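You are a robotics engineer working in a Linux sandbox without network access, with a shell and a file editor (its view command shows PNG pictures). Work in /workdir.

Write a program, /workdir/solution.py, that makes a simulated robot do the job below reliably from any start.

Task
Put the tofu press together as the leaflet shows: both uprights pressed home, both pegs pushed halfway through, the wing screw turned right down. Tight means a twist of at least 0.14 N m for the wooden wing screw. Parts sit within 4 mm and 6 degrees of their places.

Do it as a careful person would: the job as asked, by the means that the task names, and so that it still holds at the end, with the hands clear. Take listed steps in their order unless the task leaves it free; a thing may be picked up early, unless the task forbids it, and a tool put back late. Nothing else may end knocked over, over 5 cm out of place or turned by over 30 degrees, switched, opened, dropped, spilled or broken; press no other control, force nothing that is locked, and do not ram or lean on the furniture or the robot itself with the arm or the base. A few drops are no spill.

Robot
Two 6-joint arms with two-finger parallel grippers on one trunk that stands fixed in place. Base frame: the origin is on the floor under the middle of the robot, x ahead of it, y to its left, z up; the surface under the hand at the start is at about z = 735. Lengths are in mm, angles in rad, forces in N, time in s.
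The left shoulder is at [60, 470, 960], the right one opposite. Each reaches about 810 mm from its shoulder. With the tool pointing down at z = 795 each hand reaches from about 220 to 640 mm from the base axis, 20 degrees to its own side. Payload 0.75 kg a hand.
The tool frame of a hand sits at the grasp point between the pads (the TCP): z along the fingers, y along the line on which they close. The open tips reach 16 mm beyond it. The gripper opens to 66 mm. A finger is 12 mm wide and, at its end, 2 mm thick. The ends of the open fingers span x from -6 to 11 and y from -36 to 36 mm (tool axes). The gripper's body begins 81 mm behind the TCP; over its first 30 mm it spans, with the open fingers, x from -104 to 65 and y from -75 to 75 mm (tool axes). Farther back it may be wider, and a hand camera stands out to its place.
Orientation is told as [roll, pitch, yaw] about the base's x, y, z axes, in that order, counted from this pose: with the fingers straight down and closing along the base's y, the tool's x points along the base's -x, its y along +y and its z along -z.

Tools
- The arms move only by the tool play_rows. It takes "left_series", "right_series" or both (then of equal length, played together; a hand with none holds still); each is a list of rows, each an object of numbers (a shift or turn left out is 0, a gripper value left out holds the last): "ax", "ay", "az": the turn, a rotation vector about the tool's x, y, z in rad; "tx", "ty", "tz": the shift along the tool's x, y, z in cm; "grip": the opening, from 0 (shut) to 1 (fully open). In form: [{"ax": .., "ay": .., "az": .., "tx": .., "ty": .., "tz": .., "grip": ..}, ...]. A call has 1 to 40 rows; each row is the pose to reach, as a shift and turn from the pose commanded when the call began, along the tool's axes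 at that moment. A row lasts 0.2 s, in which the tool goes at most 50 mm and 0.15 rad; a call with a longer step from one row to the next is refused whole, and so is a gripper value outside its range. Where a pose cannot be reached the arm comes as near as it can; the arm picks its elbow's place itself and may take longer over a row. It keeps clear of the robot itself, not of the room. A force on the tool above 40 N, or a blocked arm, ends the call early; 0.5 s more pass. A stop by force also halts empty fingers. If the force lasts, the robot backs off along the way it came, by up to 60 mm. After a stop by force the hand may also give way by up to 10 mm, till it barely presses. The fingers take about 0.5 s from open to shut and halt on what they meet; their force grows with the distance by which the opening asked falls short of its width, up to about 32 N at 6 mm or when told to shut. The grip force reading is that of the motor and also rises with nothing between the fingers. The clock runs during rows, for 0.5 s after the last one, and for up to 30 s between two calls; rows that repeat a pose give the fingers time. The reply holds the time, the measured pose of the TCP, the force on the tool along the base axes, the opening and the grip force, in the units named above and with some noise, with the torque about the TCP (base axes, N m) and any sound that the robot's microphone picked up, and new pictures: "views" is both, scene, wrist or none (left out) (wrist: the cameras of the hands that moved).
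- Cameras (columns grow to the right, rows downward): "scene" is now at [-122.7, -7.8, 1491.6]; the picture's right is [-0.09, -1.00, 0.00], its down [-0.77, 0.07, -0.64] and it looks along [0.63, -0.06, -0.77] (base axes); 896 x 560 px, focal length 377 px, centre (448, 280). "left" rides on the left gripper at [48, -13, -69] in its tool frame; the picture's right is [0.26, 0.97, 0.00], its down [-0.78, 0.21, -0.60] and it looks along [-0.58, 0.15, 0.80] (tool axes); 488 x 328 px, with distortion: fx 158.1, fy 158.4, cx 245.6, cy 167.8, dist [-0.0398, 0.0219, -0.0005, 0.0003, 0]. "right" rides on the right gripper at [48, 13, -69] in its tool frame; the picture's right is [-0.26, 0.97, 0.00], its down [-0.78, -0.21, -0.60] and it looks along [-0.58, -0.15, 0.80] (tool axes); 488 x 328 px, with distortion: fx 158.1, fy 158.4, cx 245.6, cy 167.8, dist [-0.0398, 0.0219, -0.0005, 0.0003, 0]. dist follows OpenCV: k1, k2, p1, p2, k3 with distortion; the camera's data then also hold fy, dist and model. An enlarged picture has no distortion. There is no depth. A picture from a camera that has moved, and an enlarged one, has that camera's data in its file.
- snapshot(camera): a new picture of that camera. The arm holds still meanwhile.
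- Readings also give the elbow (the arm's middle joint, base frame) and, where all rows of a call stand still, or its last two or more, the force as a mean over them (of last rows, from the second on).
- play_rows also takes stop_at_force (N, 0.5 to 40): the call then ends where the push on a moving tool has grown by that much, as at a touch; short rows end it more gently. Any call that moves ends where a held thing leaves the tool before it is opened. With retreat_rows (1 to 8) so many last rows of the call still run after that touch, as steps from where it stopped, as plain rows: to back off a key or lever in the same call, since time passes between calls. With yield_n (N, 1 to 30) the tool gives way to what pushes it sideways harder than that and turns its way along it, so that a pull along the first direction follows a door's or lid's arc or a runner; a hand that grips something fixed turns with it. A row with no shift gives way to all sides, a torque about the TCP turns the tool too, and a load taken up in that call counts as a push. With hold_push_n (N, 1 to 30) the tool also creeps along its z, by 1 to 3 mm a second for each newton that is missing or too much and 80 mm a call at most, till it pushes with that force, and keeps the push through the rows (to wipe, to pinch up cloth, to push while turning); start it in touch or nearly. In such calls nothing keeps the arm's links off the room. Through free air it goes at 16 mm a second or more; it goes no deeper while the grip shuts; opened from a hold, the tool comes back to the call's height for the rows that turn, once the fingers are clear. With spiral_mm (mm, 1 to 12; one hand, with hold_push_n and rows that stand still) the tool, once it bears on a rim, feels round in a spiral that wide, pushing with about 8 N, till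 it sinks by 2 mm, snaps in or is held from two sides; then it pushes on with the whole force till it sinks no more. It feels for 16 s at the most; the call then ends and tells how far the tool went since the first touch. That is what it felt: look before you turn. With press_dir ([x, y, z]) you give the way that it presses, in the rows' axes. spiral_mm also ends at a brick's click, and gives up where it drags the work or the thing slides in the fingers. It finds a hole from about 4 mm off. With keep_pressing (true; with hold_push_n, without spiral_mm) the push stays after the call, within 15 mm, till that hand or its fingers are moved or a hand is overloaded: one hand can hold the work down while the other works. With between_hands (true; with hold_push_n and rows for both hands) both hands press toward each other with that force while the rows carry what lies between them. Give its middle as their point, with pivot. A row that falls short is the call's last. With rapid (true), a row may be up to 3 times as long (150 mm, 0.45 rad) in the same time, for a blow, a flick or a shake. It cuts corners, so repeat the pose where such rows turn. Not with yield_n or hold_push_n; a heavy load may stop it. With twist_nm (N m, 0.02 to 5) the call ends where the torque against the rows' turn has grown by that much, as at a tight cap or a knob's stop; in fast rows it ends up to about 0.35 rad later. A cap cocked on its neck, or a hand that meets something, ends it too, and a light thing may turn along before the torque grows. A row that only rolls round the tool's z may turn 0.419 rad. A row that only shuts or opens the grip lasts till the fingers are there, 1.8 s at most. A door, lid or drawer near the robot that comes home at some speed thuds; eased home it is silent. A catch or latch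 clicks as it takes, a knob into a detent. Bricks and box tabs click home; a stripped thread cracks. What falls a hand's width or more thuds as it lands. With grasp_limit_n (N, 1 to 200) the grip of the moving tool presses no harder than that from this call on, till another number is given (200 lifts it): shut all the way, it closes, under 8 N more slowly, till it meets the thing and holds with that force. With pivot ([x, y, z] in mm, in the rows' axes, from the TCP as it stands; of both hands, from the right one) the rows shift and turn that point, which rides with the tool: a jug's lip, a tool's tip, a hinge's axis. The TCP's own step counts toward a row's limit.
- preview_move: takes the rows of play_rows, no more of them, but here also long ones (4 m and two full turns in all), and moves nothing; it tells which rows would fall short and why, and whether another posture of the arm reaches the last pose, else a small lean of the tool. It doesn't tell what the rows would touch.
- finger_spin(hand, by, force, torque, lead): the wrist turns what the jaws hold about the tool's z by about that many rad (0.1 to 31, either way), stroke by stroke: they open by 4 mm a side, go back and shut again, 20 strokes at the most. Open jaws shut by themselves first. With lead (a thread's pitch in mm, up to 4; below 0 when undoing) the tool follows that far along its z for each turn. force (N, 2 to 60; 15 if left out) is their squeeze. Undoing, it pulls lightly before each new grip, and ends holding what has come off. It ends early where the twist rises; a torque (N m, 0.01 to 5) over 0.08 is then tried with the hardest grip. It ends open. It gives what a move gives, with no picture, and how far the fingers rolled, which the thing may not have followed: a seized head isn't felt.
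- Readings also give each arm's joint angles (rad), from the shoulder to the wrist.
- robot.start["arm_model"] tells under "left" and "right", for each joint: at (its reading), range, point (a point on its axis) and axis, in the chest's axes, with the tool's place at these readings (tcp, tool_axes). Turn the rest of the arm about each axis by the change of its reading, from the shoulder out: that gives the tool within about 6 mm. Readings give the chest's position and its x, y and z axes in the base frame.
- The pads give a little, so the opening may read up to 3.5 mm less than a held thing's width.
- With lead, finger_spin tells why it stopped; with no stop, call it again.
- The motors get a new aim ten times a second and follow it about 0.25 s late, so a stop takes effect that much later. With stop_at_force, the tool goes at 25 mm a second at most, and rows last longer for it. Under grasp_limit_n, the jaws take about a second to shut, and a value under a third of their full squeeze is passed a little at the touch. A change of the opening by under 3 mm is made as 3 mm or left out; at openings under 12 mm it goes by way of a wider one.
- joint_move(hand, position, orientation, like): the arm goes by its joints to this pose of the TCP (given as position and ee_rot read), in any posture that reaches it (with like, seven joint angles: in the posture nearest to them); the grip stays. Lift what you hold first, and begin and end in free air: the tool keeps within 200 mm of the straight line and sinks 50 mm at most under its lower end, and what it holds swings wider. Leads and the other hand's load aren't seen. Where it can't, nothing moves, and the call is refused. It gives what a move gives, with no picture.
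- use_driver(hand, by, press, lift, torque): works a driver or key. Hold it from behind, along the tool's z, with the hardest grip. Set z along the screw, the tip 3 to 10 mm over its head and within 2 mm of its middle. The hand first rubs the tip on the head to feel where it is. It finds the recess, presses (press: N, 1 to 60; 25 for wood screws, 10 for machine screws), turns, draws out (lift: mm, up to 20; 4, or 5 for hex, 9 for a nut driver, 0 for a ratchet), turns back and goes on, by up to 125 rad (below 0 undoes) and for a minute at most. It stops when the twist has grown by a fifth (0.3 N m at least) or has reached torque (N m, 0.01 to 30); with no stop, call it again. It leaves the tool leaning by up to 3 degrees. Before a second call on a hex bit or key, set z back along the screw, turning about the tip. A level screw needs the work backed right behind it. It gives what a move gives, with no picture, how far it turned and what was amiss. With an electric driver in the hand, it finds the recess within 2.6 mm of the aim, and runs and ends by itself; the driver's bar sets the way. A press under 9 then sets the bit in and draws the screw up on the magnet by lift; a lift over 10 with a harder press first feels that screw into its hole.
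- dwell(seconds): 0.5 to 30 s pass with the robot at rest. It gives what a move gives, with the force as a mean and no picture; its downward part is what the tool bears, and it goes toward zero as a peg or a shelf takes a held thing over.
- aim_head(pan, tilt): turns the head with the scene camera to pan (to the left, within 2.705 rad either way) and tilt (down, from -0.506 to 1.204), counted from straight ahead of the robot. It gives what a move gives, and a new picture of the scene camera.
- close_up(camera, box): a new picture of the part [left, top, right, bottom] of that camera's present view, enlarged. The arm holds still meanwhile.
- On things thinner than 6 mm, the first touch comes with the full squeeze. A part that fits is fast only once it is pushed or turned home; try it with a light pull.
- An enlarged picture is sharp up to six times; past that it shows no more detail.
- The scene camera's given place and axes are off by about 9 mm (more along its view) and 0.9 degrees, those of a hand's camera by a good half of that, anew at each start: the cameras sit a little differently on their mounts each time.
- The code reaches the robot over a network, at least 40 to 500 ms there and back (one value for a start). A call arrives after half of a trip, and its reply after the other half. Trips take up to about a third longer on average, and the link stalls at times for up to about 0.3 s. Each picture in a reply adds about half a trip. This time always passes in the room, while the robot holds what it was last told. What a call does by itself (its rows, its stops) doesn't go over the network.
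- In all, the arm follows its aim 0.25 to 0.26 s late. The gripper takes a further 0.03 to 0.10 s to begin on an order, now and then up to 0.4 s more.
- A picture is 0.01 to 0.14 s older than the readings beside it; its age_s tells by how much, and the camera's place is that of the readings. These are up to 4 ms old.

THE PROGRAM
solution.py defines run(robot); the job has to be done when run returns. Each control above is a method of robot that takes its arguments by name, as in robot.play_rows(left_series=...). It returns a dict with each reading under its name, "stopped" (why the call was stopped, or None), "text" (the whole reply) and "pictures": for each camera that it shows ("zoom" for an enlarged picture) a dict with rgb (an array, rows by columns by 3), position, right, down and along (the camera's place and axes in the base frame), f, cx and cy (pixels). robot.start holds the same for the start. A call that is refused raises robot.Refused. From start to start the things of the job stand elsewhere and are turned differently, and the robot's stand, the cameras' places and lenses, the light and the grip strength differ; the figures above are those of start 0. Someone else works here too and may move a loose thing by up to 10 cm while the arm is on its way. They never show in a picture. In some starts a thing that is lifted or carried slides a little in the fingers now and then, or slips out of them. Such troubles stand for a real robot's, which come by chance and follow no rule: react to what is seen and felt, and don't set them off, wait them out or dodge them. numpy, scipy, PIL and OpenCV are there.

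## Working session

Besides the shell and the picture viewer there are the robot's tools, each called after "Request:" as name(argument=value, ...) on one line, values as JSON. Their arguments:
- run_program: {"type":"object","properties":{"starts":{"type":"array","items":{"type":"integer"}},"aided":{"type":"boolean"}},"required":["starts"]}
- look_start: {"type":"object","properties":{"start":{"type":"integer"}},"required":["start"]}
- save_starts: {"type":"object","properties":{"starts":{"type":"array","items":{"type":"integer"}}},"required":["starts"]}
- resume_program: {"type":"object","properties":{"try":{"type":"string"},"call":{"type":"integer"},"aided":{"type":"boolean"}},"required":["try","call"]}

Start 0 reads:
time_s: 0.0
left_position: [399.4, 262.5, 1013.7]
left_ee_rot: [0.01, 0.012, -0.004]
left_wrist_force: [0.5, -0.2, 0.2]
left_wrist_torque: [0.0, 0.0, 0.0]
left_finger_gap: 66.0
left_grasp_force: 0.2
left_joint angles: [0.55, 0.148, 0.0, 1.539, -0.002, 1.471, 0.545]
left_elbow: [148.0, 416.0, 1248.0]
right_position: [340.9, -89.9, 1019.0]
right_ee_rot: [-0.014, 0.011, 0.003]
right_wrist_force: [-0.4, 0.1, 0.4]
right_wrist_torque: [-0.02, 0.03, -0.03]
right_finger_gap: 66.0
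right_grasp_force: 0.0
right_joint angles: [0.935, 0.419, 0.0, 1.122, 0.0, 1.618, 0.93]
right_elbow: [165.0, -328.0, 1210.0]
chest position: [-0.1, -0.1, 959.9]
chest axes: [[1.0, -0.0002, 0.0], [0.0002, 1.0, 0.0], [0.0, 0.0, 1.0]]
head pan, tilt: [-0.093, 0.881]
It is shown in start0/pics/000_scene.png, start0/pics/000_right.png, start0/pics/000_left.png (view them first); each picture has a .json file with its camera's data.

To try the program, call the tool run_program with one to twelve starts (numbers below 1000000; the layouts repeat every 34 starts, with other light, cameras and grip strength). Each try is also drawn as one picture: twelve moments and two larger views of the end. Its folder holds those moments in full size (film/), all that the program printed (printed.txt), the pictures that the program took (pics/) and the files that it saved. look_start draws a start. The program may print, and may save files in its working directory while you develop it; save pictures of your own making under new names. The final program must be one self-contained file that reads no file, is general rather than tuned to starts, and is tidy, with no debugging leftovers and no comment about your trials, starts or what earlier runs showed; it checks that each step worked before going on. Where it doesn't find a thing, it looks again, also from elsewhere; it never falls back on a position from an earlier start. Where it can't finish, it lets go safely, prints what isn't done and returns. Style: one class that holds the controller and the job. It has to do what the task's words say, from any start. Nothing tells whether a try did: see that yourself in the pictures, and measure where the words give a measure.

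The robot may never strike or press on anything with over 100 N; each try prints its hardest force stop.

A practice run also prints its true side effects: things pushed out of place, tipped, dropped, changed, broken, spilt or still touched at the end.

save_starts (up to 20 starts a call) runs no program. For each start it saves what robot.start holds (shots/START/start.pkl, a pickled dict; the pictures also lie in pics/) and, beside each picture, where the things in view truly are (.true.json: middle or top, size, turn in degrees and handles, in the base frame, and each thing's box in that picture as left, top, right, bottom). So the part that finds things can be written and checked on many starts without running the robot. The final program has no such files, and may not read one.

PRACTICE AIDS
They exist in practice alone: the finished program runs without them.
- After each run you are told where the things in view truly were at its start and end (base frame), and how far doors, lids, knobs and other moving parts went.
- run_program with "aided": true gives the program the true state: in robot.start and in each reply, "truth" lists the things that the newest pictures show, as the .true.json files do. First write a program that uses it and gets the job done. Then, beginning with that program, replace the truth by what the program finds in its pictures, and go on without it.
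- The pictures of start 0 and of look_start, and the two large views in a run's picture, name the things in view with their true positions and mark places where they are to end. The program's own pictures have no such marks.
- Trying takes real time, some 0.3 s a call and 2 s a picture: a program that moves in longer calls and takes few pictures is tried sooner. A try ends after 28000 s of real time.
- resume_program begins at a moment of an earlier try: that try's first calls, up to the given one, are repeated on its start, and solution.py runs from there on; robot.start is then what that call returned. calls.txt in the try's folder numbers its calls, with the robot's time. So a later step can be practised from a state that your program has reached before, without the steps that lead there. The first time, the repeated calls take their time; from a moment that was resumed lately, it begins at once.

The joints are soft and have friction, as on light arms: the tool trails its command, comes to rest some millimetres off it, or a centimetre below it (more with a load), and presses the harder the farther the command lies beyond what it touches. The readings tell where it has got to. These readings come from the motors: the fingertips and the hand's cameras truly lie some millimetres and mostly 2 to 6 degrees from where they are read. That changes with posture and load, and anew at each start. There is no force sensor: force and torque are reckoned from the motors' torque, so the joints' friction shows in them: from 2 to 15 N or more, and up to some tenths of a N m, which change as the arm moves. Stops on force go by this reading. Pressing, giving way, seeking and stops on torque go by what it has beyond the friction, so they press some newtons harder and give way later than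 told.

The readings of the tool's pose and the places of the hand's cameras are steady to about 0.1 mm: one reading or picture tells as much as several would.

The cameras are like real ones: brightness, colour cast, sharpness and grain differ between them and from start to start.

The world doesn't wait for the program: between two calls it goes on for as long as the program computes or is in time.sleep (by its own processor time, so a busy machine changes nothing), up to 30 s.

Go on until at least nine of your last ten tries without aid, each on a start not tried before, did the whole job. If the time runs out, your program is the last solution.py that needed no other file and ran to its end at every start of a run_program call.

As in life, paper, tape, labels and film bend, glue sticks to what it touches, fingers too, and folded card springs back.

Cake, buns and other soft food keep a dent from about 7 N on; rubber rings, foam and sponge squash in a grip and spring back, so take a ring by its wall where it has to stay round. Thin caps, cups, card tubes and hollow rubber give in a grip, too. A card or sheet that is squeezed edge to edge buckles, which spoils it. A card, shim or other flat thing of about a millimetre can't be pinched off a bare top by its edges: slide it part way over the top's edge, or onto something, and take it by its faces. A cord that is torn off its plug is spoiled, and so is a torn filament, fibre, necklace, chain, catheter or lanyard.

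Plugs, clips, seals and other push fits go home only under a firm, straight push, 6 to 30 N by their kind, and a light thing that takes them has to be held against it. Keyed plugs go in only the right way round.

```bash
cd /workdir; ls -laR . | head -50; cat start0/pics/*.json; nproc; free -g; python3 -c "import cv2, scipy, numpy; print(cv2.__version__, scipy.__version__, numpy.__version__)"
```

```text
.:
total 16
drwxr-xr-x  4 agent agent 4096 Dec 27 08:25 .
drwxr-xr-x 22 root  root  4096 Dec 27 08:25 ..
drwxr-xr-x  2 agent agent 4096 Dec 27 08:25 pics
drwxr-xr-x  3 agent agent 4096 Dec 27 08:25 start0

./pics:
total 8
drwxr-xr-x 2 agent agent 4096 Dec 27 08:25 .
drwxr-xr-x 4 agent agent 4096 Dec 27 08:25 ..

./start0:
total 12
drwxr-xr-x 3 agent agent 4096 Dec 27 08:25 .
drwxr-xr-x 4 agent agent 4096 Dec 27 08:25 ..
drwxr-xr-x 2 agent agent 4096 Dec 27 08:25 pics

./start0/pics:
total 1464
drwxr-xr-x 2 agent agent   4096 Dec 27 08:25 .
drwxr-xr-x 3 agent agent   4096 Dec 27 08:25 ..
-rw-r--r-- 1 agent agent    275 Jan  1  1970 000_left.json
-rw-r--r-- 1 agent agent 289999 Jan  1  1970 000_left.png
-rw-r--r-- 1 agent agent    275 Jan  1  1970 000_right.json
-rw-r--r-- 1 agent agent 275955 Jan  1  1970 000_right.png
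-rw-r--r-- 1 agent agent    195 Jan  1  1970 000_scene.json
-rw-r--r-- 1 agent agent 906964 Jan  1  1970 000_scene.png
{"position": [353.5, 250.0, 1083.8], "right": [-0.2529, 0.9674, 0.0143], "down": [0.7849, 0.1966, 0.5876], "along": [0.5656, 0.1598, -0.8091], "f": 158.1, "cx": 245.6, "cy": 167.8, "fy": 158.4, "dist": [-0.0398, 0.0219, -0.0005, 0.0003, 0], "model": "radial", "age_s": 0.016}{"position": [294.2, -77.1, 1087.8], "right": [0.2527, 0.9674, -0.0154], "down": [0.7834, -0.1953, 0.59], "along": [0.5678, -0.1612, -0.8073], "f": 158.1, "cx": 245.6, "cy": 167.8, "fy": 158.4, "dist": [-0.0398, 0.0219, -0.0005, 0.0003, 0], "model": "radial", "age_s": 0.048}{"position": [-122.7, -7.8, 1491.6], "right": [-0.0921, -0.9958, 0.0], "down": [-0.768, 0.071, -0.6365], "along": [0.6338, -0.0586, -0.7713], "f": 376.7, "cx": 448.0, "cy": 280.0, "age_s": 0.029}2
               total        used        free      shared  buff/cache   available
Mem:               3           0           3           0           0           3
Swap:              0           0           0
4.12.0 1.16.1 2.3.5
```

View /workdir/start0/pics/000_scene.png

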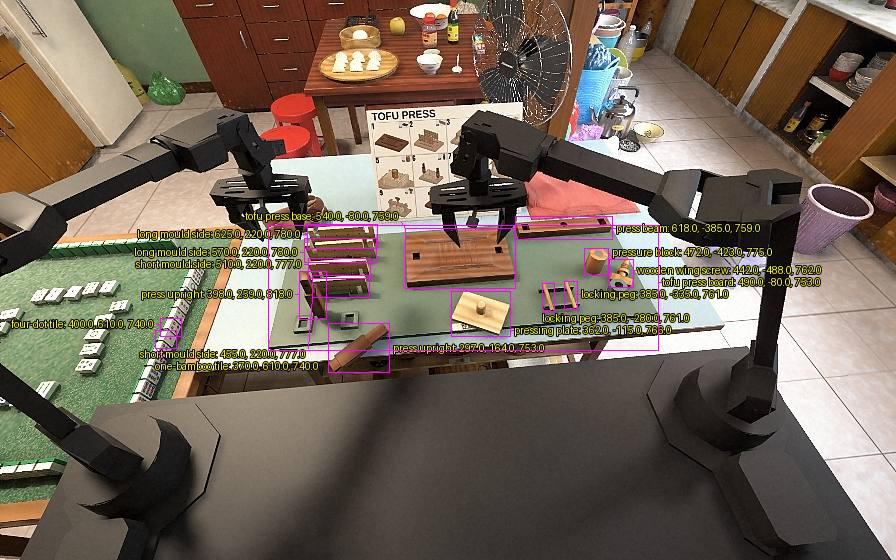

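View /workdir/start0/pics/000_right.png

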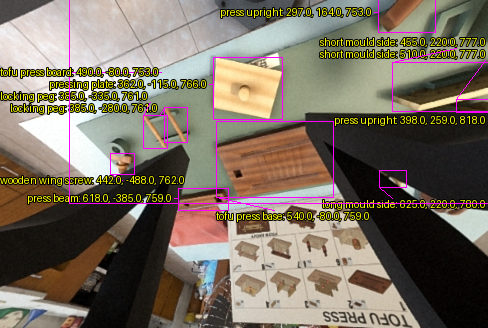

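View /workdir/start0/pics/000_left.png

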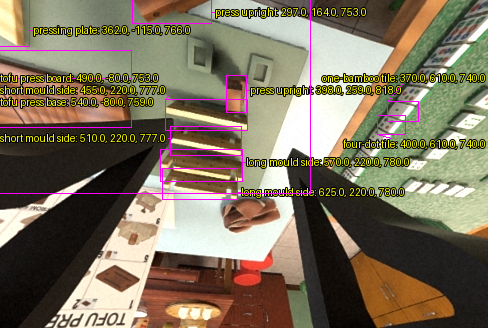

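Request:
save_starts(starts=[0,1,2,3,4,5,6,7,8,9,10,11,12,13,14,15,16,17,18,19])

```text
shots/0: start.pkl, pics/000_scene.true.json, pics/000_right.true.json, pics/000_left.true.json
shots/1: start.pkl, pics/000_scene.true.json, pics/000_right.true.json, pics/000_left.true.json
shots/2: start.pkl, pics/000_scene.true.json, pics/000_right.true.json, pics/000_left.true.json
shots/3: start.pkl, pics/000_scene.true.json, pics/000_right.true.json, pics/000_left.true.json
shots/4: start.pkl, pics/000_scene.true.json, pics/000_right.true.json, pics/000_left.true.json
shots/5: start.pkl, pics/000_scene.true.json, pics/000_right.true.json, pics/000_left.true.json
shots/6: start.pkl, pics/000_scene.true.json, pics/000_right.true.json, pics/000_left.true.json
shots/7: start.pkl, pics/000_scene.true.json, pics/000_right.true.json, pics/000_left.true.json
shots/8: start.pkl, pics/000_scene.true.json, pics/000_right.true.json, pics/000_left.true.json
shots/9: start.pkl, pics/000_scene.true.json, pics/000_right.true.json, pics/000_left.true.json
shots/10: start.pkl, pics/000_scene.true.json, pics/000_right.true.json, pics/000_left.true.json
shots/11: start.pkl, pics/000_scene.true.json, pics/000_right.true.json, pics/000_left.true.json
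shots/12: start.pkl, pics/000_scene.true.json, pics/000_right.true.json, pics/000_left.true.json
shots/13: start.pkl, pics/000_scene.true.json, pics/000_right.true.json, pics/000_left.true.json
shots/14: start.pkl, pics/000_scene.true.json, pics/000_right.true.json, pics/000_left.true.json
shots/15: start.pkl, pics/000_scene.true.json, pics/000_right.true.json, pics/000_left.true.json
shots/16: start.pkl, pics/000_scene.true.json, pics/000_right.true.json, pics/000_left.true.json
shots/17: start.pkl, pics/000_scene.true.json, pics/000_right.true.json, pics/000_left.true.json
shots/18: start.pkl, pics/000_scene.true.json, pics/000_right.true.json, pics/000_left.true.json
shots/19: start.pkl, pics/000_scene.true.json, pics/000_right.true.json, pics/000_left.true.json
```

Request:
look_start(start=1)

```text
time_s: 0.0
left_position: [409.9, 388.9, 1006.9]
left_ee_rot: [0.003, 0.012, -0.002]
left_wrist_force: [0.4, 0.5, 0.8]
left_wrist_torque: [0.04, 0.0, -0.01]
left_finger_gap: 65.9
left_grasp_force: 0.2
left_joint angles: [0.229, 0.023, 0.0, 1.723, -0.002, 1.412, 0.225]
left_elbow: [124.9, 454.9, 1259.1]
right_position: [288.8, -3.1, 1039.4]
right_ee_rot: [-0.018, 0.009, 0.003]
right_wrist_force: [-0.4, 0.4, -0.1]
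right_wrist_torque: [0.03, -0.01, 0.0]
right_finger_gap: 65.9
right_grasp_force: 0.1
right_joint angles: [1.115, 0.684, 0.0, 0.6, 0.0, 1.874, 1.112]
right_elbow: [164.1, -258.0, 1155.1]
chest position: [0.0, 0.0, 959.9]
chest axes: [[1.0, -0.0002, 0.0], [0.0002, 1.0, 0.0], [0.0, 0.0, 1.0]]
head pan, tilt: [0.161, 0.784]
pictures: runs/002_start1/pics/000_scene.png, runs/002_start1/pics/000_right.png, runs/002_start1/pics/000_left.png
```

```bash
cd /workdir; cat shots/0/pics/000_scene.true.json; echo; python3 -c "
import pickle
d=pickle.load(open('shots/0/start.pkl','rb'))
for k,v in d.items():
    if k!='pictures': print(k, v)
    else:
        for c,p in v.items(): print(c,{a:(b if a!='rgb' else b.shape) for a,b in p.items()})
"; ls shots/0/pics
```

```text
{"time_s": 0.0, "things": [{"name": "long mould side", "centre": [625.0, 220.0, 780.0], "size": [170.0, 10.0, 66.0], "yaw": -90.0, "tilt": 0, "foot_top_z": [747.0, 813.0], "box": [307, 224, 377, 248]}, {"name": "short mould side", "centre": [510.0, 220.0, 777.0], "size": [140.0, 10.0, 60.0], "yaw": -90.0, "tilt": 0, "foot_top_z": [747.0, 807.0], "box": [308, 258, 370, 278]}, {"name": "locking peg", "centre": [385.0, -280.0, 761.0], "size": [8.0, 8.0, 80.0], "yaw": -90.0, "tilt": 90, "foot_top_z": [757.0, 765.0], "box": [542, 283, 554, 311]}, {"name": "long mould side", "centre": [570.0, 220.0, 780.0], "size": [170.0, 10.0, 66.0], "yaw": -90.0, "tilt": 0, "foot_top_z": [747.0, 813.0], "box": [304, 238, 376, 262]}, {"name": "short mould side", "centre": [455.0, 220.0, 777.0], "size": [140.0, 10.0, 60.0], "yaw": -90.0, "tilt": 0, "foot_top_z": [747.0, 807.0], "box": [312, 275, 369, 297]}, {"name": "locking peg", "centre": [385.0, -335.0, 761.0], "size": [8.0, 8.0, 80.0], "yaw": -90.0, "tilt": 90, "foot_top_z": [757.0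, 765.0], "box": [564, 281, 577, 309]}, {"name": "pressing plate", "centre": [362.0, -115.0, 766.0], "size": [116.0, 86.0, 38.0], "yaw": -117.0, "tilt": 0, "foot_top_z": [747.0, 785.0], "box": [451, 291, 510, 336]}, {"name": "pressure block", "centre": [472.0, -423.0, 775.0], "size": [44.0, 44.0, 56.0], "yaw": 100.0, "tilt": 0, "foot_top_z": [747.0, 803.0], "box": [584, 248, 608, 275]}, {"name": "press beam", "centre": [618.0, -385.0, 759.0], "size": [260.0, 44.0, 24.0], "yaw": -90.0, "tilt": 0, "foot_top_z": [747.0, 771.0], "box": [515, 216, 612, 239]}, {"name": "press upright", "centre": [398.0, 259.0, 818.0], "size": [26.0, 32.0, 142.0], "yaw": -83.0, "tilt": 0, "foot_top_z": [747.0, 889.0], "box": [299, 271, 326, 319]}, {"name": "press upright", "centre": [297.0, 164.0, 753.0], "size": [26.0, 32.0, 142.0], "yaw": -180.0, "tilt": 80, "foot_top_z": [725.0, 782.0], "box": [328, 323, 389, 372]}, {"name": "wooden wing screw", "centre": [442.0, -488.0, 762.0], "size": [54.0, 28.0, 71.0], "yaw": -122.0, "tilt": 103, "foot_top_z": [740.0, 784.0], "box": [609, 259, 633, 287]}, {"name": "tofu press board", "centre": [490.0, -80.0, 753.0], "size": [900.0, 340.0, 36.0], "yaw": -90.0, "tilt": 0, "foot_top_z": [735.0, 771.0], "box": [268, 225, 658, 350]}, {"name": "tofu press base", "centre": [540.0, -80.0, 759.0], "size": [270.0, 170.0, 24.0], "yaw": -90.0, "tilt": 0, "foot_top_z": [747.0, 771.0], "box": [405, 228, 515, 288]}, {"name": "four-dot tile", "centre": [400.0, 610.0, 740.0], "size": [28.0, 37.0, 20.0], "yaw": -1.0, "tilt": 90, "foot_top_z": [722.0, 759.0], "box": [160, 318, 181, 336]}, {"name": "one-bamboo tile", "centre": [370.0, 610.0, 740.0], "size": [28.0, 37.0, 20.0], "yaw": 0.0, "tilt": 90, "foot_top_z": [722.0, 759.0], "box": [155, 330, 176, 348]}]}
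stopped None
text time_s: 0.0
left_position: [399.4, 262.5, 1013.7]
left_ee_rot: [0.01, 0.012, -0.004]
left_wrist_force: [0.5, -0.2, 0.2]
left_wrist_torque: [0.0, 0.0, 0.0]
left_finger_gap: 66.0
left_grasp_force: 0.2
left_joint angles: [0.55, 0.148, 0.0, 1.539, -0.002, 1.471, 0.545]
left_elbow: [148.0, 416.0, 1248.0]
right_position: [340.9, -89.9, 1019.0]
right_ee_rot: [-0.014, 0.011, 0.003]
right_wrist_force: [-0.4, 0.1, 0.4]
right_wrist_torque: [-0.02, 0.03, -0.03]
right_finger_gap: 66.0
right_grasp_force: 0.0
right_joint angles: [0.935, 0.419, 0.0, 1.122, 0.0, 1.618, 0.93]
right_elbow: [165.0, -328.0, 1210.0]
chest position: [-0.1, -0.1, 959.9]
chest axes: [[1.0, -0.0002, 0.0], [0.0002, 1.0, 0.0], [0.0, 0.0, 1.0]]
head pan, tilt: [-0.093, 0.881]
time_s 0.0
left_position [399.4, 262.5, 1013.7]
left_ee_rot [0.01, 0.012, -0.004]
left_wrist_force [0.5, -0.2, 0.2]
left_wrist_torque [0.0, 0.0, 0.0]
left_finger_gap 66.0
left_grasp_force 0.2
left_joint angles [0.55, 0.148, 0.0, 1.539, -0.002, 1.471, 0.545]
left_elbow [148.0, 416.0, 1248.0]
right_position [340.9, -89.9, 1019.0]
right_ee_rot [-0.014, 0.011, 0.003]
right_wrist_force [-0.4, 0.1, 0.4]
right_wrist_torque [-0.02, 0.03, -0.03]
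right_finger_gap 66.0
right_grasp_force 0.0
right_joint angles [0.935, 0.419, 0.0, 1.122, 0.0, 1.618, 0.93]
right_elbow [165.0, -328.0, 1210.0]
chest position [-0.1, -0.1, 959.9]
chest axes [[1.0, -0.0002, 0.0], [0.0002, 1.0, 0.0], [0.0, 0.0, 1.0]]
head pan, tilt [-0.093, 0.881]
scene {'position': array([-122.7,   -7.8, 1491.6]), 'right': array([-0.0921, -0.9958,  0.    ]), 'down': array([-0.768 ,  0.071 , -0.6365]), 'along': array([ 0.6338, -0.0586, -0.7713]), 'f': 376.7, 'cx': 448.0, 'cy': 280.0, 'age_s': 0.029, 'rgb': (560, 896, 3)}
right {'position': array([ 294.2,  -77.1, 1087.8]), 'right': array([ 0.2527,  0.9674, -0.0154]), 'down': array([ 0.7834, -0.1953,  0.59  ]), 'along': array([ 0.5678, -0.1612, -0.8073]), 'f': 158.1, 'cx': 245.6, 'cy': 167.8, 'fy': 158.4, 'dist': array([-0.0398,  0.0219, -0.0005,  0.0003,  0.    ]), 'model': 'radial', 'age_s': 0.048, 'rgb': (328, 488, 3)}
left {'position': array([ 353.5,  250. , 1083.8]), 'right': array([-0.2529,  0.9674,  0.0143]), 'down': array([0.7849, 0.1966, 0.5876]), 'along': array([ 0.5656,  0.1598, -0.8091]), 'f': 158.1, 'cx': 245.6, 'cy': 167.8, 'fy': 158.4, 'dist': array([-0.0398,  0.0219, -0.0005,  0.0003,  0.    ]), 'model': 'radial', 'age_s': 0.016, 'rgb': (328, 488, 3)}
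arm_model {'left': {'at': [0.54926, 0.14765, 0.0, 1.53886, -0.00122, 1.47184, 0.54542], 'range': [[-3.05433, 3.05433], [-1.81514, 1.22173], [0.0, 0.0], [0.03491, 3.10669], [-3.05433, 3.05433], [-1.8326, 2.19911], [-3.05433, 3.05433]], 'point': [[60.0, 470.0, -48.0], [60.0, 470.0, 0.0], [60.0, 470.0, 0.0], [147.9, 416.2, 288.0], [317.3, 312.5, 264.9], [402.1, 260.6, 253.3], [400.6, 261.7, 148.6]], 'axis': [[0.0, 0.0, -1.0], [0.522, 0.8529, 0.0], [0.0, 0.0, 0.0], [0.522, 0.8529, 0.0], [-0.8472, 0.5185, 0.1156], [0.5222, 0.8529, 0.0012], [0.0137, -0.0098, 0.9999]], 'slides': [False, False, False, False, False, False, False], 'tcp': [399.4, 262.6, 53.6], 'tool_axes': [[-0.9999, 0.0031, 0.013], [0.0032, 0.9999, 0.0098], [-0.0129, 0.0098, -0.9999]]}, 'right': {'at': [0.93462, 0.41888, 0.0, 1.1226, 0.00052, 1.61809, 0.93026], 'range': [[-3.05433, 3.05433], [-1.81514, 1.22173], [0.0, 0.0], [0.03491, 3.10669], [-3.05433, 3.05433], [-1.8326, 2.19911], [-3.05433, 3.05433]], 'point': [[60.0, -470.0, -48.1], [60.0, -470.0, 0.0], [60.0, -470.0, 0.0], [164.8, -328.1, 249.9], [283.6, -167.3, 255.7], [342.9, -86.9, 258.7], [341.8, -88.4, 153.9]], 'axis': [[0.0, 0.0, 1.0], [-0.8044, 0.5941, 0.0], [0.0, 0.0, 0.0], [-0.8044, 0.5941, 0.0], [0.5938, 0.8041, 0.0293], [-0.8044, 0.5941, 0.0006], [-0.0111, -0.014, -0.9998]], 'slides': [False, False, False, False, False, False, False], 'tcp': [340.8, -89.7, 58.9], 'tool_axes': [[-0.9999, -0.0035, 0.0103], [-0.0036, 0.9999, -0.014], [-0.0103, -0.014, -0.9998]]}}
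000_left.json
000_left.png
000_left.true.json
000_right.json
000_right.png
000_right.true.json
000_scene.json
000_scene.png
000_scene.true.json
```

View /workdir/runs/002_start1/pics/000_scene.png

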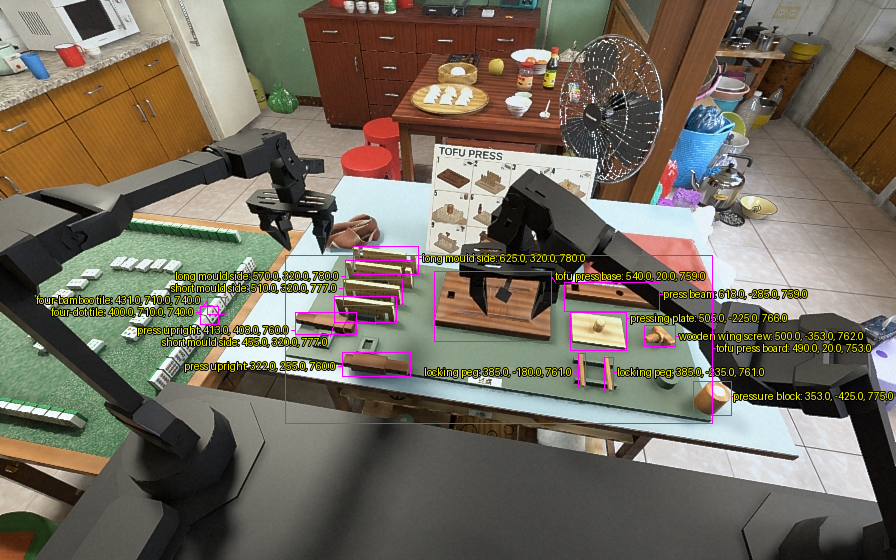

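Request:
save_starts(starts=[20,21,22,23,24,25,26,27,28,29,30,31,32,33])

```text
shots/20: start.pkl, pics/000_scene.true.json, pics/000_right.true.json, pics/000_left.true.json
shots/21: start.pkl, pics/000_scene.true.json, pics/000_right.true.json, pics/000_left.true.json
shots/22: start.pkl, pics/000_scene.true.json, pics/000_right.true.json, pics/000_left.true.json
shots/23: start.pkl, pics/000_scene.true.json, pics/000_right.true.json, pics/000_left.true.json
shots/24: start.pkl, pics/000_scene.true.json, pics/000_right.true.json, pics/000_left.true.json
shots/25: start.pkl, pics/000_scene.true.json, pics/000_right.true.json, pics/000_left.true.json
shots/26: start.pkl, pics/000_scene.true.json, pics/000_right.true.json, pics/000_left.true.json
shots/27: start.pkl, pics/000_scene.true.json, pics/000_right.true.json, pics/000_left.true.json
shots/28: start.pkl, pics/000_scene.true.json, pics/000_right.true.json, pics/000_left.true.json
shots/29: start.pkl, pics/000_scene.true.json, pics/000_right.true.json, pics/000_left.true.json
shots/30: start.pkl, pics/000_scene.true.json, pics/000_right.true.json, pics/000_left.true.json
shots/31: start.pkl, pics/000_scene.true.json, pics/000_right.true.json, pics/000_left.true.json
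shots/32: start.pkl, pics/000_scene.true.json, pics/000_right.true.json, pics/000_left.true.json
shots/33: start.pkl, pics/000_scene.true.json, pics/000_right.true.json, pics/000_left.true.json
```

```bash
cd /workdir; cat > tab.py <<'E'
import json,pickle,glob
from collections import defaultdict
D=defaultdict(list)
for s in range(34):
    th=[]
    for c in ['scene','left','right']:
        for t in json.load(open(f'shots/{s}/pics/000_{c}.true.json'))['things']:
            if not any(u['name']==t['name'] and u['centre']==t['centre'] for u in th): th.append(t)
    for t in th: D[t['name']].append((s,t['centre'],t['yaw'],t['tilt'],t['size'],t['foot_top_z'],{k:v for k,v in t.items() if k not in('name','centre','yaw','tilt','size','box','foot_top_z')}))
for k,v in D.items():
    if 'tile' in k: continue
    print(k)
    for x in v: print('  ',*x)
E
python3 tab.py > tab.txt; grep -v '^ ' tab.txt; awk '/^tofu press base/,/^four/' tab.txt | head -36;  awk '/^press upright/,/^wooden/' tab.txt
```

```text
Traceback (most recent call last):
  File "/workdir/tab.py", line 9, in <module>
    for t in th: D[t['name']].append((s,t['centre'],t['yaw'],t['tilt'],t['size'],t['foot_top_z'],{k:v for k,v in t.items() if k not in('name','centre','yaw','tilt','size','box','foot_top_z')}))
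                                                    ~^^^^^^^
KeyError: 'yaw'
```

```bash
cd /workdir; sed -i "s/t\['yaw'\],t\['tilt'\],t\['size'\],t\['foot_top_z'\]/t.get('yaw'),t.get('tilt'),t.get('size'),t.get('foot_top_z')/" tab.py
python3 tab.py > tab.txt; grep -v '^ ' tab.txt; python3 - <<'E'
t=open('/workdir/tab.txt').read()
import re
for blk in re.split(r'\n(?=\S)',t):
    n=blk.split('\n')[0]
    if n in('tofu press base','press upright','wooden wing screw'): print(blk.replace('.0',''))
E
```

```text
long mould side
short mould side
locking peg
pressing plate
pressure block
press beam
press upright
wooden wing screw
tofu press board
tofu press base
tea cloth
tofu press leaflet
red t-shirt
press upright
   0 [398, 259, 818] -83 0 [26, 32, 142] [747, 889] {}
   0 [297, 164, 753] -180 80 [26, 32, 142] [725, 782] {}
   1 [413, 408, 760] 80 90 [26, 32, 142] [747, 773] {}
   1 [322, 255, 760] -176 90 [26, 32, 142] [747, 773] {}
   2 [280, 365, 760] 159 90 [26, 32, 142] [747, 773] {}
   2 [305, 279, 760] 9 90 [26, 32, 142] [747, 773] {}
   3 [294, 339, 751] 180 78 [26, 32, 142] [723, 778] {}
   3 [340, 231, 760] 118 90 [26, 32, 142] [747, 773] {}
   4 [288, 276, 760] -165 90 [26, 32, 142] [747, 773] {}
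   4 [351, 270, 818] -134 0 [26, 32, 142] [747, 889] {}
   5 [328, 423, 760] 93 90 [26, 32, 142] [747, 773] {}
   5 [255, 233, 754] -180 90 [26, 32, 142] [735, 773] {}
   6 [330, 384, 760] -172 90 [26, 32, 142] [747, 773] {}
   6 [253, 276, 755] -180 105 [26, 32, 142] [722, 789] {}
   7 [419, 421, 760] 90 80 [26, 32, 142] [732, 788] {}
   7 [374, 207, 760] 166 90 [26, 32, 142] [747, 773] {}
   8 [366, 354, 760] 92 90 [26, 32, 142] [747, 773] {}
   8 [258, 214, 756] 180 100 [26, 32, 142] [727, 785] {}
   9 [307, 409, 760] 168 90 [26, 32, 142] [747, 773] {}
   9 [328, 195, 760] -173 90 [26, 32, 142] [747, 773] {}
   10 [479, 349, 760] 130 90 [26, 32, 142] [747, 773] {}
   10 [405, 246, 760] 61 90 [26, 32, 142] [747, 773] {}
   11 [363, 406, 760] 113 90 [26, 32, 142] [747, 773] {}
   11 [307, 215, 755] 180 96 [26, 32, 142] [730, 781] {}
   12 [423, 456, 760] 94 90 [26, 32, 142] [747, 773] {}
   12 [445, 322, 818] -81 0 [26, 32, 142] [747, 889] {}
   13 [460, 372, 760] 80 90 [26, 32, 142] [747, 773] {}
   13 [306, 252, 754] 179 90 [26, 32, 142] [735, 774] {}
   14 [377, 368, 760] 20 90 [26, 32, 142] [747, 773] {}
   14 [343, 233, 760] 108 90 [26, 32, 142] [747, 773] {}
   15 [420, 373, 760] 101 90 [26, 32, 142] [747, 773] {}
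   15 [299, 272, 818] -5 0 [26, 32, 142] [747, 889] {}
   16 [459, 420, 760] 5 90 [26, 32, 142] [747, 773] {}
   16 [247, 364, 753] -180 75 [26, 32, 142] [720, 786] {}
   17 [281, 370, 760] 128 90 [26, 32, 142] [747, 773] {}
   17 [244, 233, 751] 178 90 [26, 32, 142] [735, 767] {}
   18 [359, 400, 760] 174 90 [26, 32, 142] [747, 773] {}
   18 [274, 309, 760] 170 90 [26, 32, 142] [747, 773] {}
   19 [257, 413, 756] -180 100 [26, 32, 142] [727, 785] {}
   19 [285, 325, 760] -171 90 [26, 32, 142] [747, 773] {}
   20 [304, 285, 754] -175 90 [26, 32, 142] [735, 773] {}
   20 [415, 255, 760] 89 90 [26, 32, 142] [747, 773] {}
   21 [269, 536, 754] 89 90 [26, 32, 142] [735, 772] {}
   21 [225, 317, 760] 168 90 [26, 32, 142] [747, 773] {}
   22 [371, 344, 760] 157 90 [26, 32, 142] [747, 773] {}
   22 [305, 253, 755] 180 110 [26, 32, 142] [718, 792] {}
   23 [240, 415, 760] 103 90 [26, 32, 142] [747, 773] {}
   23 [205, 333, 755] 173 90 [26, 32, 142] [735, 775] {}
   24 [475, 395, 760] 84 90 [26, 32, 142] [747, 773] {}
   24 [353, 284, 760] -167 90 [26, 32, 142] [747, 773] {}
   25 [307, 534, 757] 90 82 [26, 32, 142] [733, 782] {}
   25 [242, 337, 751] 179 90 [26, 32, 142] [735, 767] {}
   26 [365, 381, 760] 161 90 [26, 32, 142] [747, 773] {}
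   26 [246, 255, 753] 180 80 [26, 32, 142] [724, 782] {}
   27 [242, 317, 752] 180 78 [26, 32, 142] [721, 782] {}
   27 [360, 302, 760] 92 90 [26, 32, 142] [747, 773] {}
   28 [471, 378, 759] 90 80 [26, 32, 142] [732, 785] {}
   28 [304, 264, 754] 180 90 [26, 32, 142] [735, 772] {}
   29 [299, 285, 754] 180 103 [26, 32, 142] [723, 785] {}
   29 [329, 172, 760] 58 90 [26, 32, 142] [747, 773] {}
   30 [435, 375, 760] 77 90 [26, 32, 142] [747, 773] {}
   30 [317, 197, 760] 175 90 [26, 32, 142] [747, 773] {}
   31 [403, 407, 760] 96 90 [26, 32, 142] [747, 773] {}
   31 [305, 234, 755] 180 94 [26, 32, 142] [732, 778] {}
   32 [319, 259, 760] -180 75 [26, 32, 142] [727, 794] {}
   32 [334, 195, 818] -18 0 [26, 32, 142] [747, 889] {}
   33 [300, 306, 760] 142 90 [26, 32, 142] [747, 773] {}
   33 [331, 205, 818] 11 0 [26, 32, 142] [747, 889] {}
wooden wing screw
   0 [442, -488, 762] -122 103 [54, 28, 71] [740, 784] {}
   1 [500, -353, 762] 33 103 [54, 28, 71] [740, 784] {}
   2 [350, -367, 762] 98 103 [54, 28, 71] [740, 784] {}
   3 [344, -427, 762] 78 103 [54, 28, 71] [740, 784] {}
   4 [274, -423, 762] -136 112 [54, 28, 71] [729, 795] {}
   5 [466, -447, 762] 66 103 [54, 28, 71] [740, 784] {}
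   6 [325, -354, 762] -113 103 [54, 28, 71] [740, 784] {}
   7 [590, -386, 762] 90 103 [54, 28, 71] [740, 784] {}
   8 [381, -501, 749] 101 88 [54, 28, 71] [726, 771] {}
   9 [380, -438, 762] 102 103 [54, 28, 71] [740, 784] {}
   10 [405, -412, 762] -118 103 [54, 28, 71] [740, 784] {}
   11 [347, -343, 762] -83 106 [54, 28, 71] [738, 786] {}
   12 [459, -303, 762] -75 103 [54, 28, 71] [740, 784] {}
   13 [426, -496, 762] 87 103 [54, 28, 71] [740, 784] {}
   14 [392, -548, 749] -112 84 [54, 28, 71] [724, 774] {}
   15 [278, -346, 762] 21 103 [54, 28, 71] [740, 784] {}
   16 [422, -421, 762] -23 117 [54, 28, 71] [729, 795] {}
   17 [313, -499, 749] 92 88 [54, 28, 71] [726, 771] {}
   18 [485, -479, 762] -24 122 [54, 28, 71] [729, 794] {}
   19 [286, -427, 762] -19 126 [54, 28, 71] [729, 794] {}
   20 [537, -465, 762] -116 103 [54, 28, 71] [740, 784] {}
   21 [295, -361, 762] -111 103 [54, 28, 71] [740, 784] {}
   22 [433, -498, 762] -128 102 [54, 28, 71] [740, 783] {}
   23 [388, -478, 762] -1 126 [54, 28, 71] [729, 794] {}
   24 [433, -395, 762] 177 103 [54, 28, 71] [740, 784] {}
   26 [299, -440, 762] 115 103 [54, 28, 71] [740, 784] {}
   27 [323, -449, 749] 83 89 [54, 28, 71] [728, 769] {}
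   28 [342, -540, 753] -30 108 [54, 28, 71] [728, 777] {}
   29 [319, -416, 762] -87 126 [54, 28, 71] [729, 794] {}
   30 [386, -364, 762] -62 103 [54, 28, 71] [740, 784] {}
   31 [341, -470, 762] 87 103 [54, 28, 71] [740, 784] {}
   32 [361, -403, 762] 121 103 [54, 28, 71] [740, 784] {}
   33 [318, -369, 762] 149 103 [54, 28, 71] [740, 784] {}
tofu press base
   0 [540, -80, 759] -90 0 [270, 170, 24] [747, 771] {}
   1 [540, 20, 759] -90 0 [270, 170, 24] [747, 771] {}
   2 [490, -30, 759] -90 0 [270, 170, 24] [747, 771] {}
   3 [540, -80, 759] -90 0 [270, 170, 24] [747, 771] {}
   4 [490, -30, 759] -90 0 [270, 170, 24] [747, 771] {}
   5 [490, -30, 759] -90 0 [270, 170, 24] [747, 771] {}
   6 [490, -30, 759] -90 0 [270, 170, 24] [747, 771] {}
   7 [590, -30, 759] -90 0 [270, 170, 24] [747, 771] {}
   8 [490, -30, 759] -90 0 [270, 170, 24] [747, 771] {}
   9 [490, -30, 759] -90 0 [270, 170, 24] [747, 771] {}
   11 [540, -30, 759] -90 0 [270, 170, 24] [747, 771] {}
   12 [590, 20, 759] -90 0 [270, 170, 24] [747, 771] {}
   13 [540, -80, 759] -90 0 [270, 170, 24] [747, 771] {}
   14 [540, -80, 759] -90 0 [270, 170, 24] [747, 771] {}
   15 [440, -30, 759] -90 0 [270, 170, 24] [747, 771] {}
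   16 [490, 20, 759] -90 0 [270, 170, 24] [747, 771] {}
   17 [490, -30, 759] -90 0 [270, 170, 24] [747, 771] {}
   18 [490, -30, 759] -90 0 [270, 170, 24] [747, 771] {}
   19 [490, 20, 759] -90 0 [270, 170, 24] [747, 771] {}
   20 [540, -80, 759] -90 0 [270, 170, 24] [747, 771] {}
   21 [440, 70, 759] -90 0 [270, 170, 24] [747, 771] {}
   22 [540, -80, 759] -90 0 [270, 170, 24] [747, 771] {}
   24 [540, -30, 759] -90 0 [270, 170, 24] [747, 771] {}
   25 [490, 70, 759] -90 0 [270, 170, 24] [747, 771] {}
   26 [490, -30, 759] -90 0 [270, 170, 24] [747, 771] {}
   27 [490, 20, 759] -90 0 [270, 170, 24] [747, 771] {}
   28 [540, -80, 759] -90 0 [270, 170, 24] [747, 771] {}
   29 [540, -80, 759] -90 0 [270, 170, 24] [747, 771] {}
   30 [490, -30, 759] -90 0 [270, 170, 24] [747, 771] {}
   31 [540, -30, 759] -90 0 [270, 170, 24] [747, 771] {}
   32 [540, -80, 759] -90 0 [270, 170, 24] [747, 771] {}
   33 [490, -30, 759] -90 0 [270, 170, 24] [747, 771] {}
```

```bash
cd /workdir; python3 - <<'E'
import json,pickle
import numpy as np
for s in range(34):
    th=[]
    for c in ['scene','left','right']:
        for t in json.load(open(f'shots/{s}/pics/000_{c}.true.json'))['things']:
            if not any(u['name']==t['name'] and u['centre']==t['centre'] for u in th): th.append(t)
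    b=[t for t in th if t['name']=='tofu press board'][0]
    o=np.array(b['centre'])+[50,0,0]; o[2]=0
    out=f"{s} base{o[:2]} "
    for n in ['pressing plate','pressure block','press beam','locking peg','long mould side','short mould side']:
        for t in th:
            if t['name']==n:
                r=(np.array(t['centre'])-o).astype(int).tolist()
                if (n,r[0],r[1]) in [('press beam',78,-305),('locking peg',-155,-200),('locking peg',-155,-255),('long mould side',85,300),('long mould side',30,300),('short mould side',-30,300),('short mould side',-85,300)] and t['yaw']==-90: out+='.'; continue
                out+=f" {n.split()[-1]}{r} y{t.get('yaw')} t{t.get('tilt')}"
    print(out)
E
cat > mont.py <<'E'
import sys
from PIL import Image
def mont(files,out,cols,box=None,scale=1):
    ims=[Image.open(f).convert('RGB') for f in files]
    if box: ims=[i.crop(box) for i in ims]
    if scale!=1: ims=[i.resize((int(i.width*scale),int(i.height*scale)),Image.LANCZOS) for i in ims]
    w=max(i.width for i in ims);h=max(i.height for i in ims)
    M=Image.new('RGB',(w*cols,h*((len(ims)+cols-1)//cols)))
    for k,i in enumerate(ims): M.paste(i,((k%cols)*w,(k//cols)*h))
    M.save(out)
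if __name__=='__main__':
    mont(sys.argv[4:],sys.argv[1],int(sys.argv[2]),scale=float(sys.argv[3]))
E
python3 -c "
from mont import mont
mont([f'shots/{s}/pics/000_scene.png' for s in range(2,8)],'m.png',2)"
```

```text
0 base[540. -80.]  plate[-178, -35, 766] y-117.0 t0 block[-68, -343, 775] y100.0 t0.......
1 base[540.  20.]  plate[-35, -245, 766] y-90.0 t0 block[-187, -445, 775] y56.0 t0.......
2 base[490. -30.]  plate[-169, -4, 766] y-66.0 t0 block[-121, -446, 775] y137.0 t0.......
3 base[540. -80.]  plate[-35, -245, 766] y-90.0 t0 block[-72, -507, 757] y-178.0 t90.......
4 base[490. -30.]  plate[-7, -269, 766] y89.0 t0 block[-47, -501, 757] y-2.0 t90.......
5 base[490. -30.]  plate[-169, -65, 766] y52.0 t0 block[-25, -302, 775] y-127.0 t0 beam[77, -287, 759] y104.0 t0......
6 base[490. -30.]  plate[-29, -279, 766] y-179.0 t0 block[13, -418, 775] y48.0 t0.......
7 base[590. -30.]  plate[-26, -216, 766] y103.0 t0 block[-86, -512, 757] y177.0 t90.......
8 base[490. -30.]  plate[-35, -245, 766] y-90.0 t0 block[-183, -312, 775] y177.0 t0.......
9 base[490. -30.]  plate[-22, -252, 766] y115.0 t0 block[-30, -375, 775] y-90.0 t0.......
10 base[590. -80.]  plate[-175, -54, 766] y129.0 t0 block[-21, -448, 775] y11.0 t0 beam[70, -291, 759] y82.0 t0......
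11 base[540. -30.]  plate[-21, -286, 766] y77.0 t0 block[-131, -441, 775] y-168.0 t0.......
12 base[590.  20.]  plate[-35, -245, 766] y-90.0 t0 block[-207, -405, 775] y150.0 t0 beam[85, -399, 759] y-100.0 t0......
13 base[540. -80.]  plate[-40, -274, 766] y84.0 t0 block[-52, -431, 775] y-115.0 t0 beam[68, -364, 759] y-98.0 t0......
14 base[540. -80.]  plate[-44, -253, 766] y73.0 t0 block[-198, -313, 775] y173.0 t0 beam[70, -367, 759] y-96.0 t0......
15 base[440. -30.]  plate[-35, -245, 766] y-90.0 t0 block[-192, -395, 775] y-95.0 t0.......
16 base[490.  20.]  plate[-35, -245, 766] y-90.0 t0 block[-86, -340, 775] y96.0 t0 beam[73, -281, 759] y101.0 t0......
17 base[490. -30.]  plate[-41, -252, 766] y-99.0 t0 block[-110, -449, 775] y132.0 t0 beam[82, -314, 759] y-100.0 t0......
18 base[490. -30.]  plate[-35, -245, 766] y-90.0 t0 block[-97, -347, 775] y17.0 t0.......
19 base[490.  20.]  plate[-35, -245, 766] y-90.0 t0 block[-129, -304, 775] y-127.0 t0 beam[79, -370, 759] y100.0 t0......
20 base[540. -80.]  plate[-174, -105, 766] y-137.0 t0 block[-68, -389, 775] y-78.0 t0.......
21 base[440.  70.]  plate[-35, -245, 766] y-90.0 t0 block[-42, -439, 775] y30.0 t0 beam[73, -363, 759] y-98.0 t0......
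22 base[540. -80.]  plate[-35, -245, 766] y-90.0 t0 block[-30, -419, 775] y170.0 t0.......Traceback (most recent call last):
  File "<stdin>", line 8, in <module>
IndexError: list index out of range
```

View /workdir/m.png

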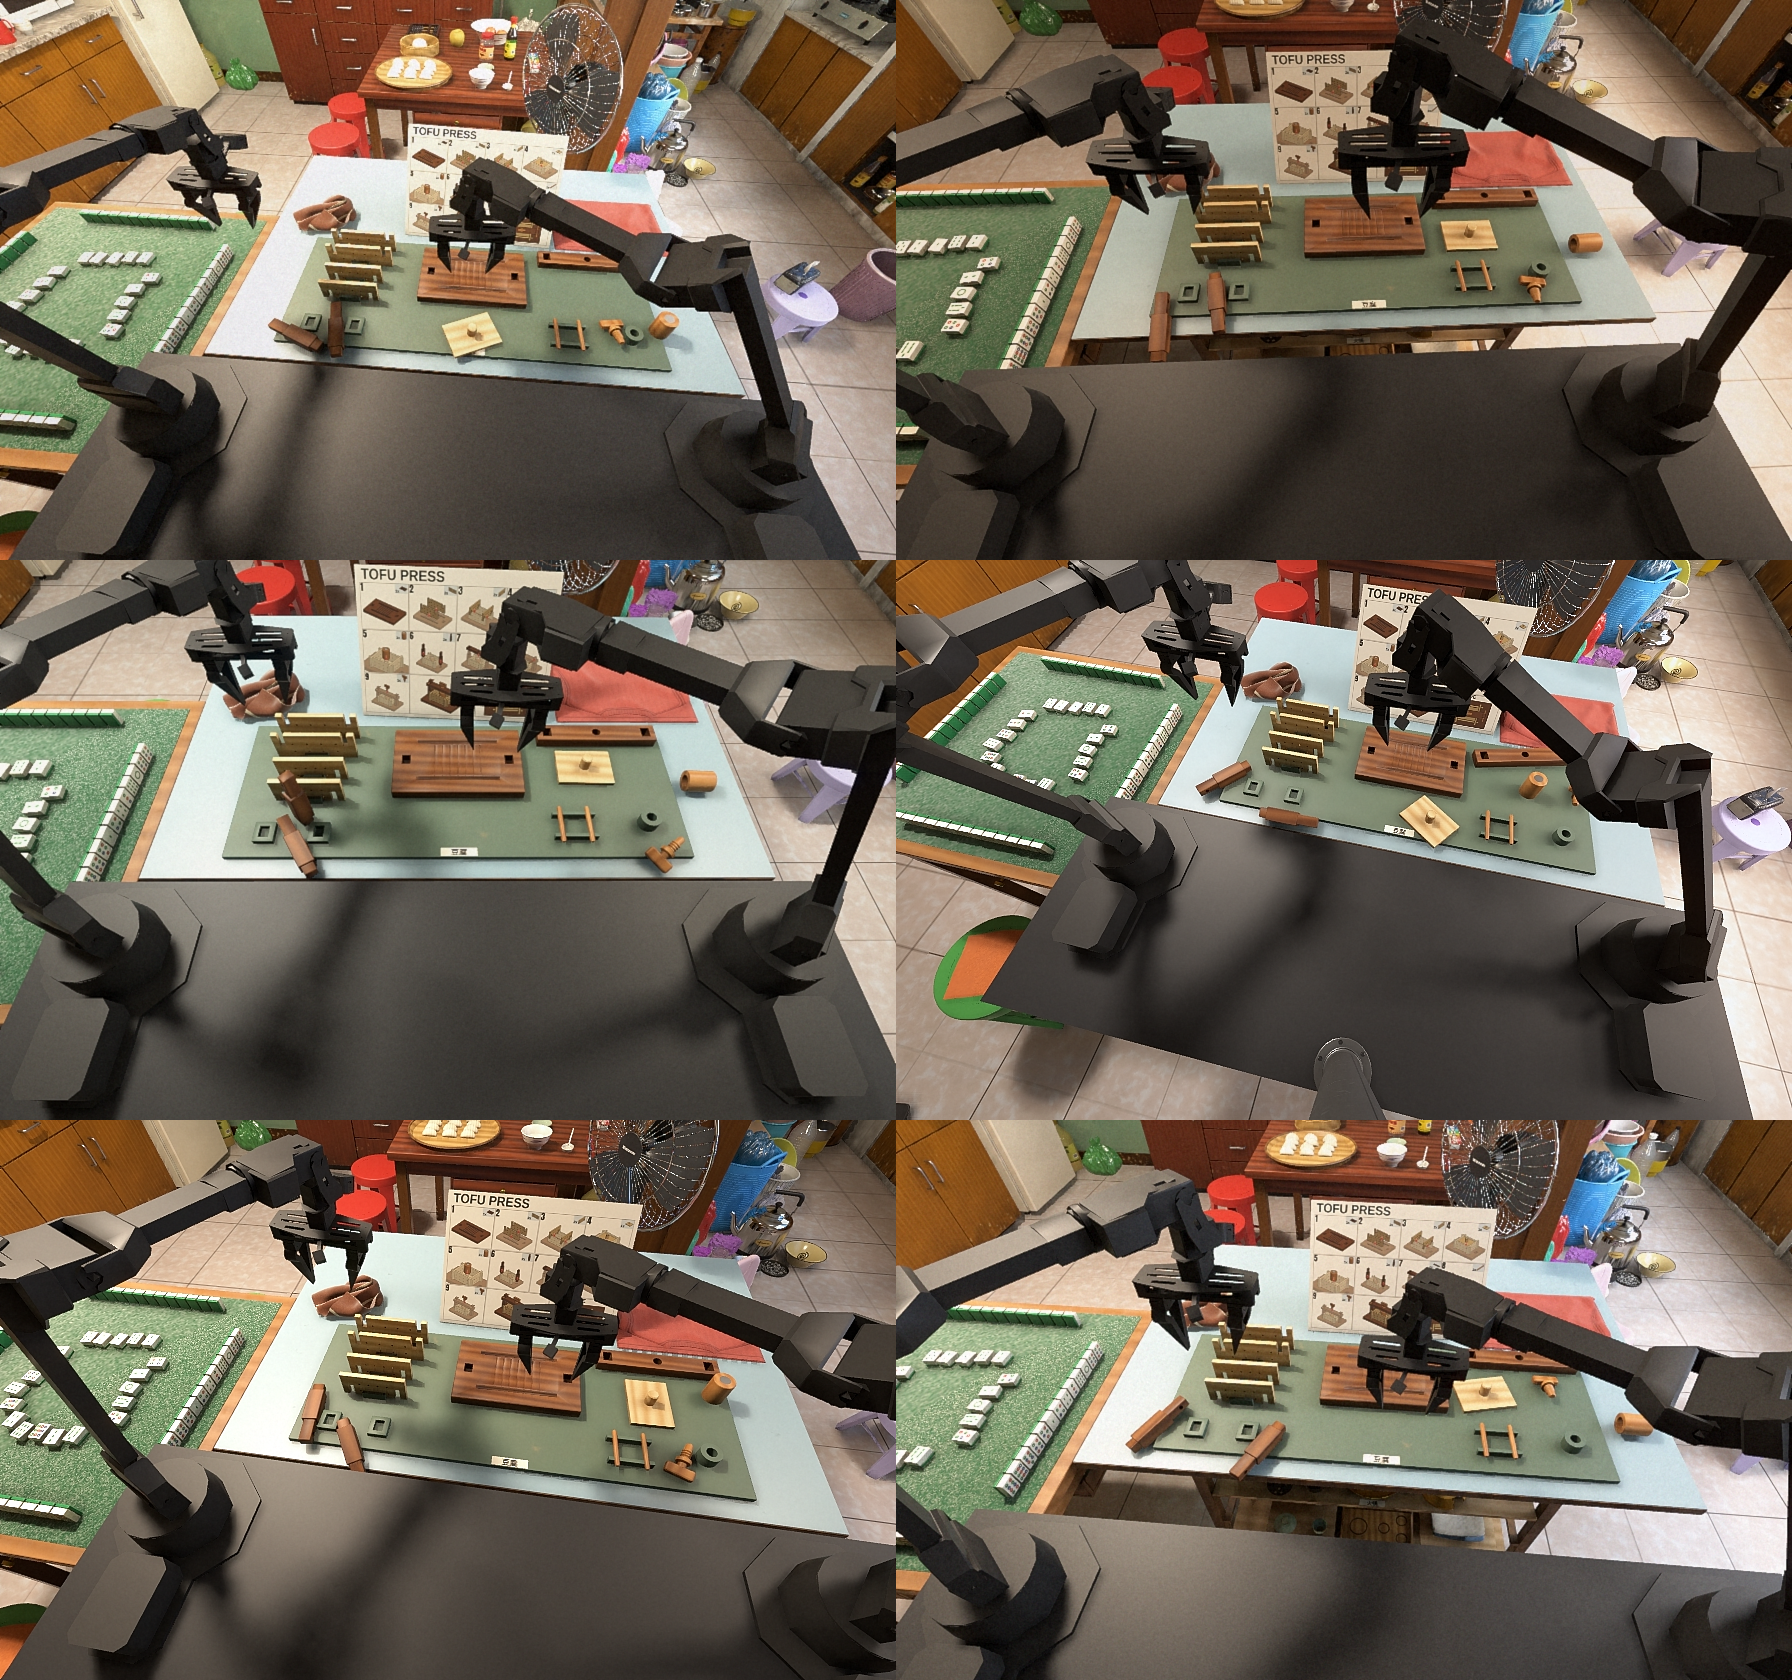

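```bash
cd /workdir; cat > solution.py <<'E'
import numpy as np
from PIL import Image
def run(robot):
    print([a for a in dir(robot) if not a.startswith('_')])
    r=robot.joint_move(hand='right',position=[300,-560,1050],orientation=[0,0,0]); print(r['text'])
    r=robot.joint_move(hand='left',position=[300,560,1050],orientation=[0,0,0]); print(r['text'])
    r=robot.aim_head(pan=-0.093,tilt=0.881); print(r['text'])
    for box in ([360,95,530,220],[365,100,450,160],[440,100,525,160],[365,150,450,220],[440,150,525,220],[400,215,525,295],[290,215,390,305],[285,265,400,375],[505,205,640,290],[525,245,660,330],[440,280,525,340]):
        r=robot.close_up(camera='scene',box=box)
        z=r['pictures']['zoom']; print(box,z['rgb'].shape,{k:v for k,v in z.items() if k!='rgb'}, r['time_s'] if 'time_s' in r else None)
    print(r['text'])
E
```

```text
(no output)
```

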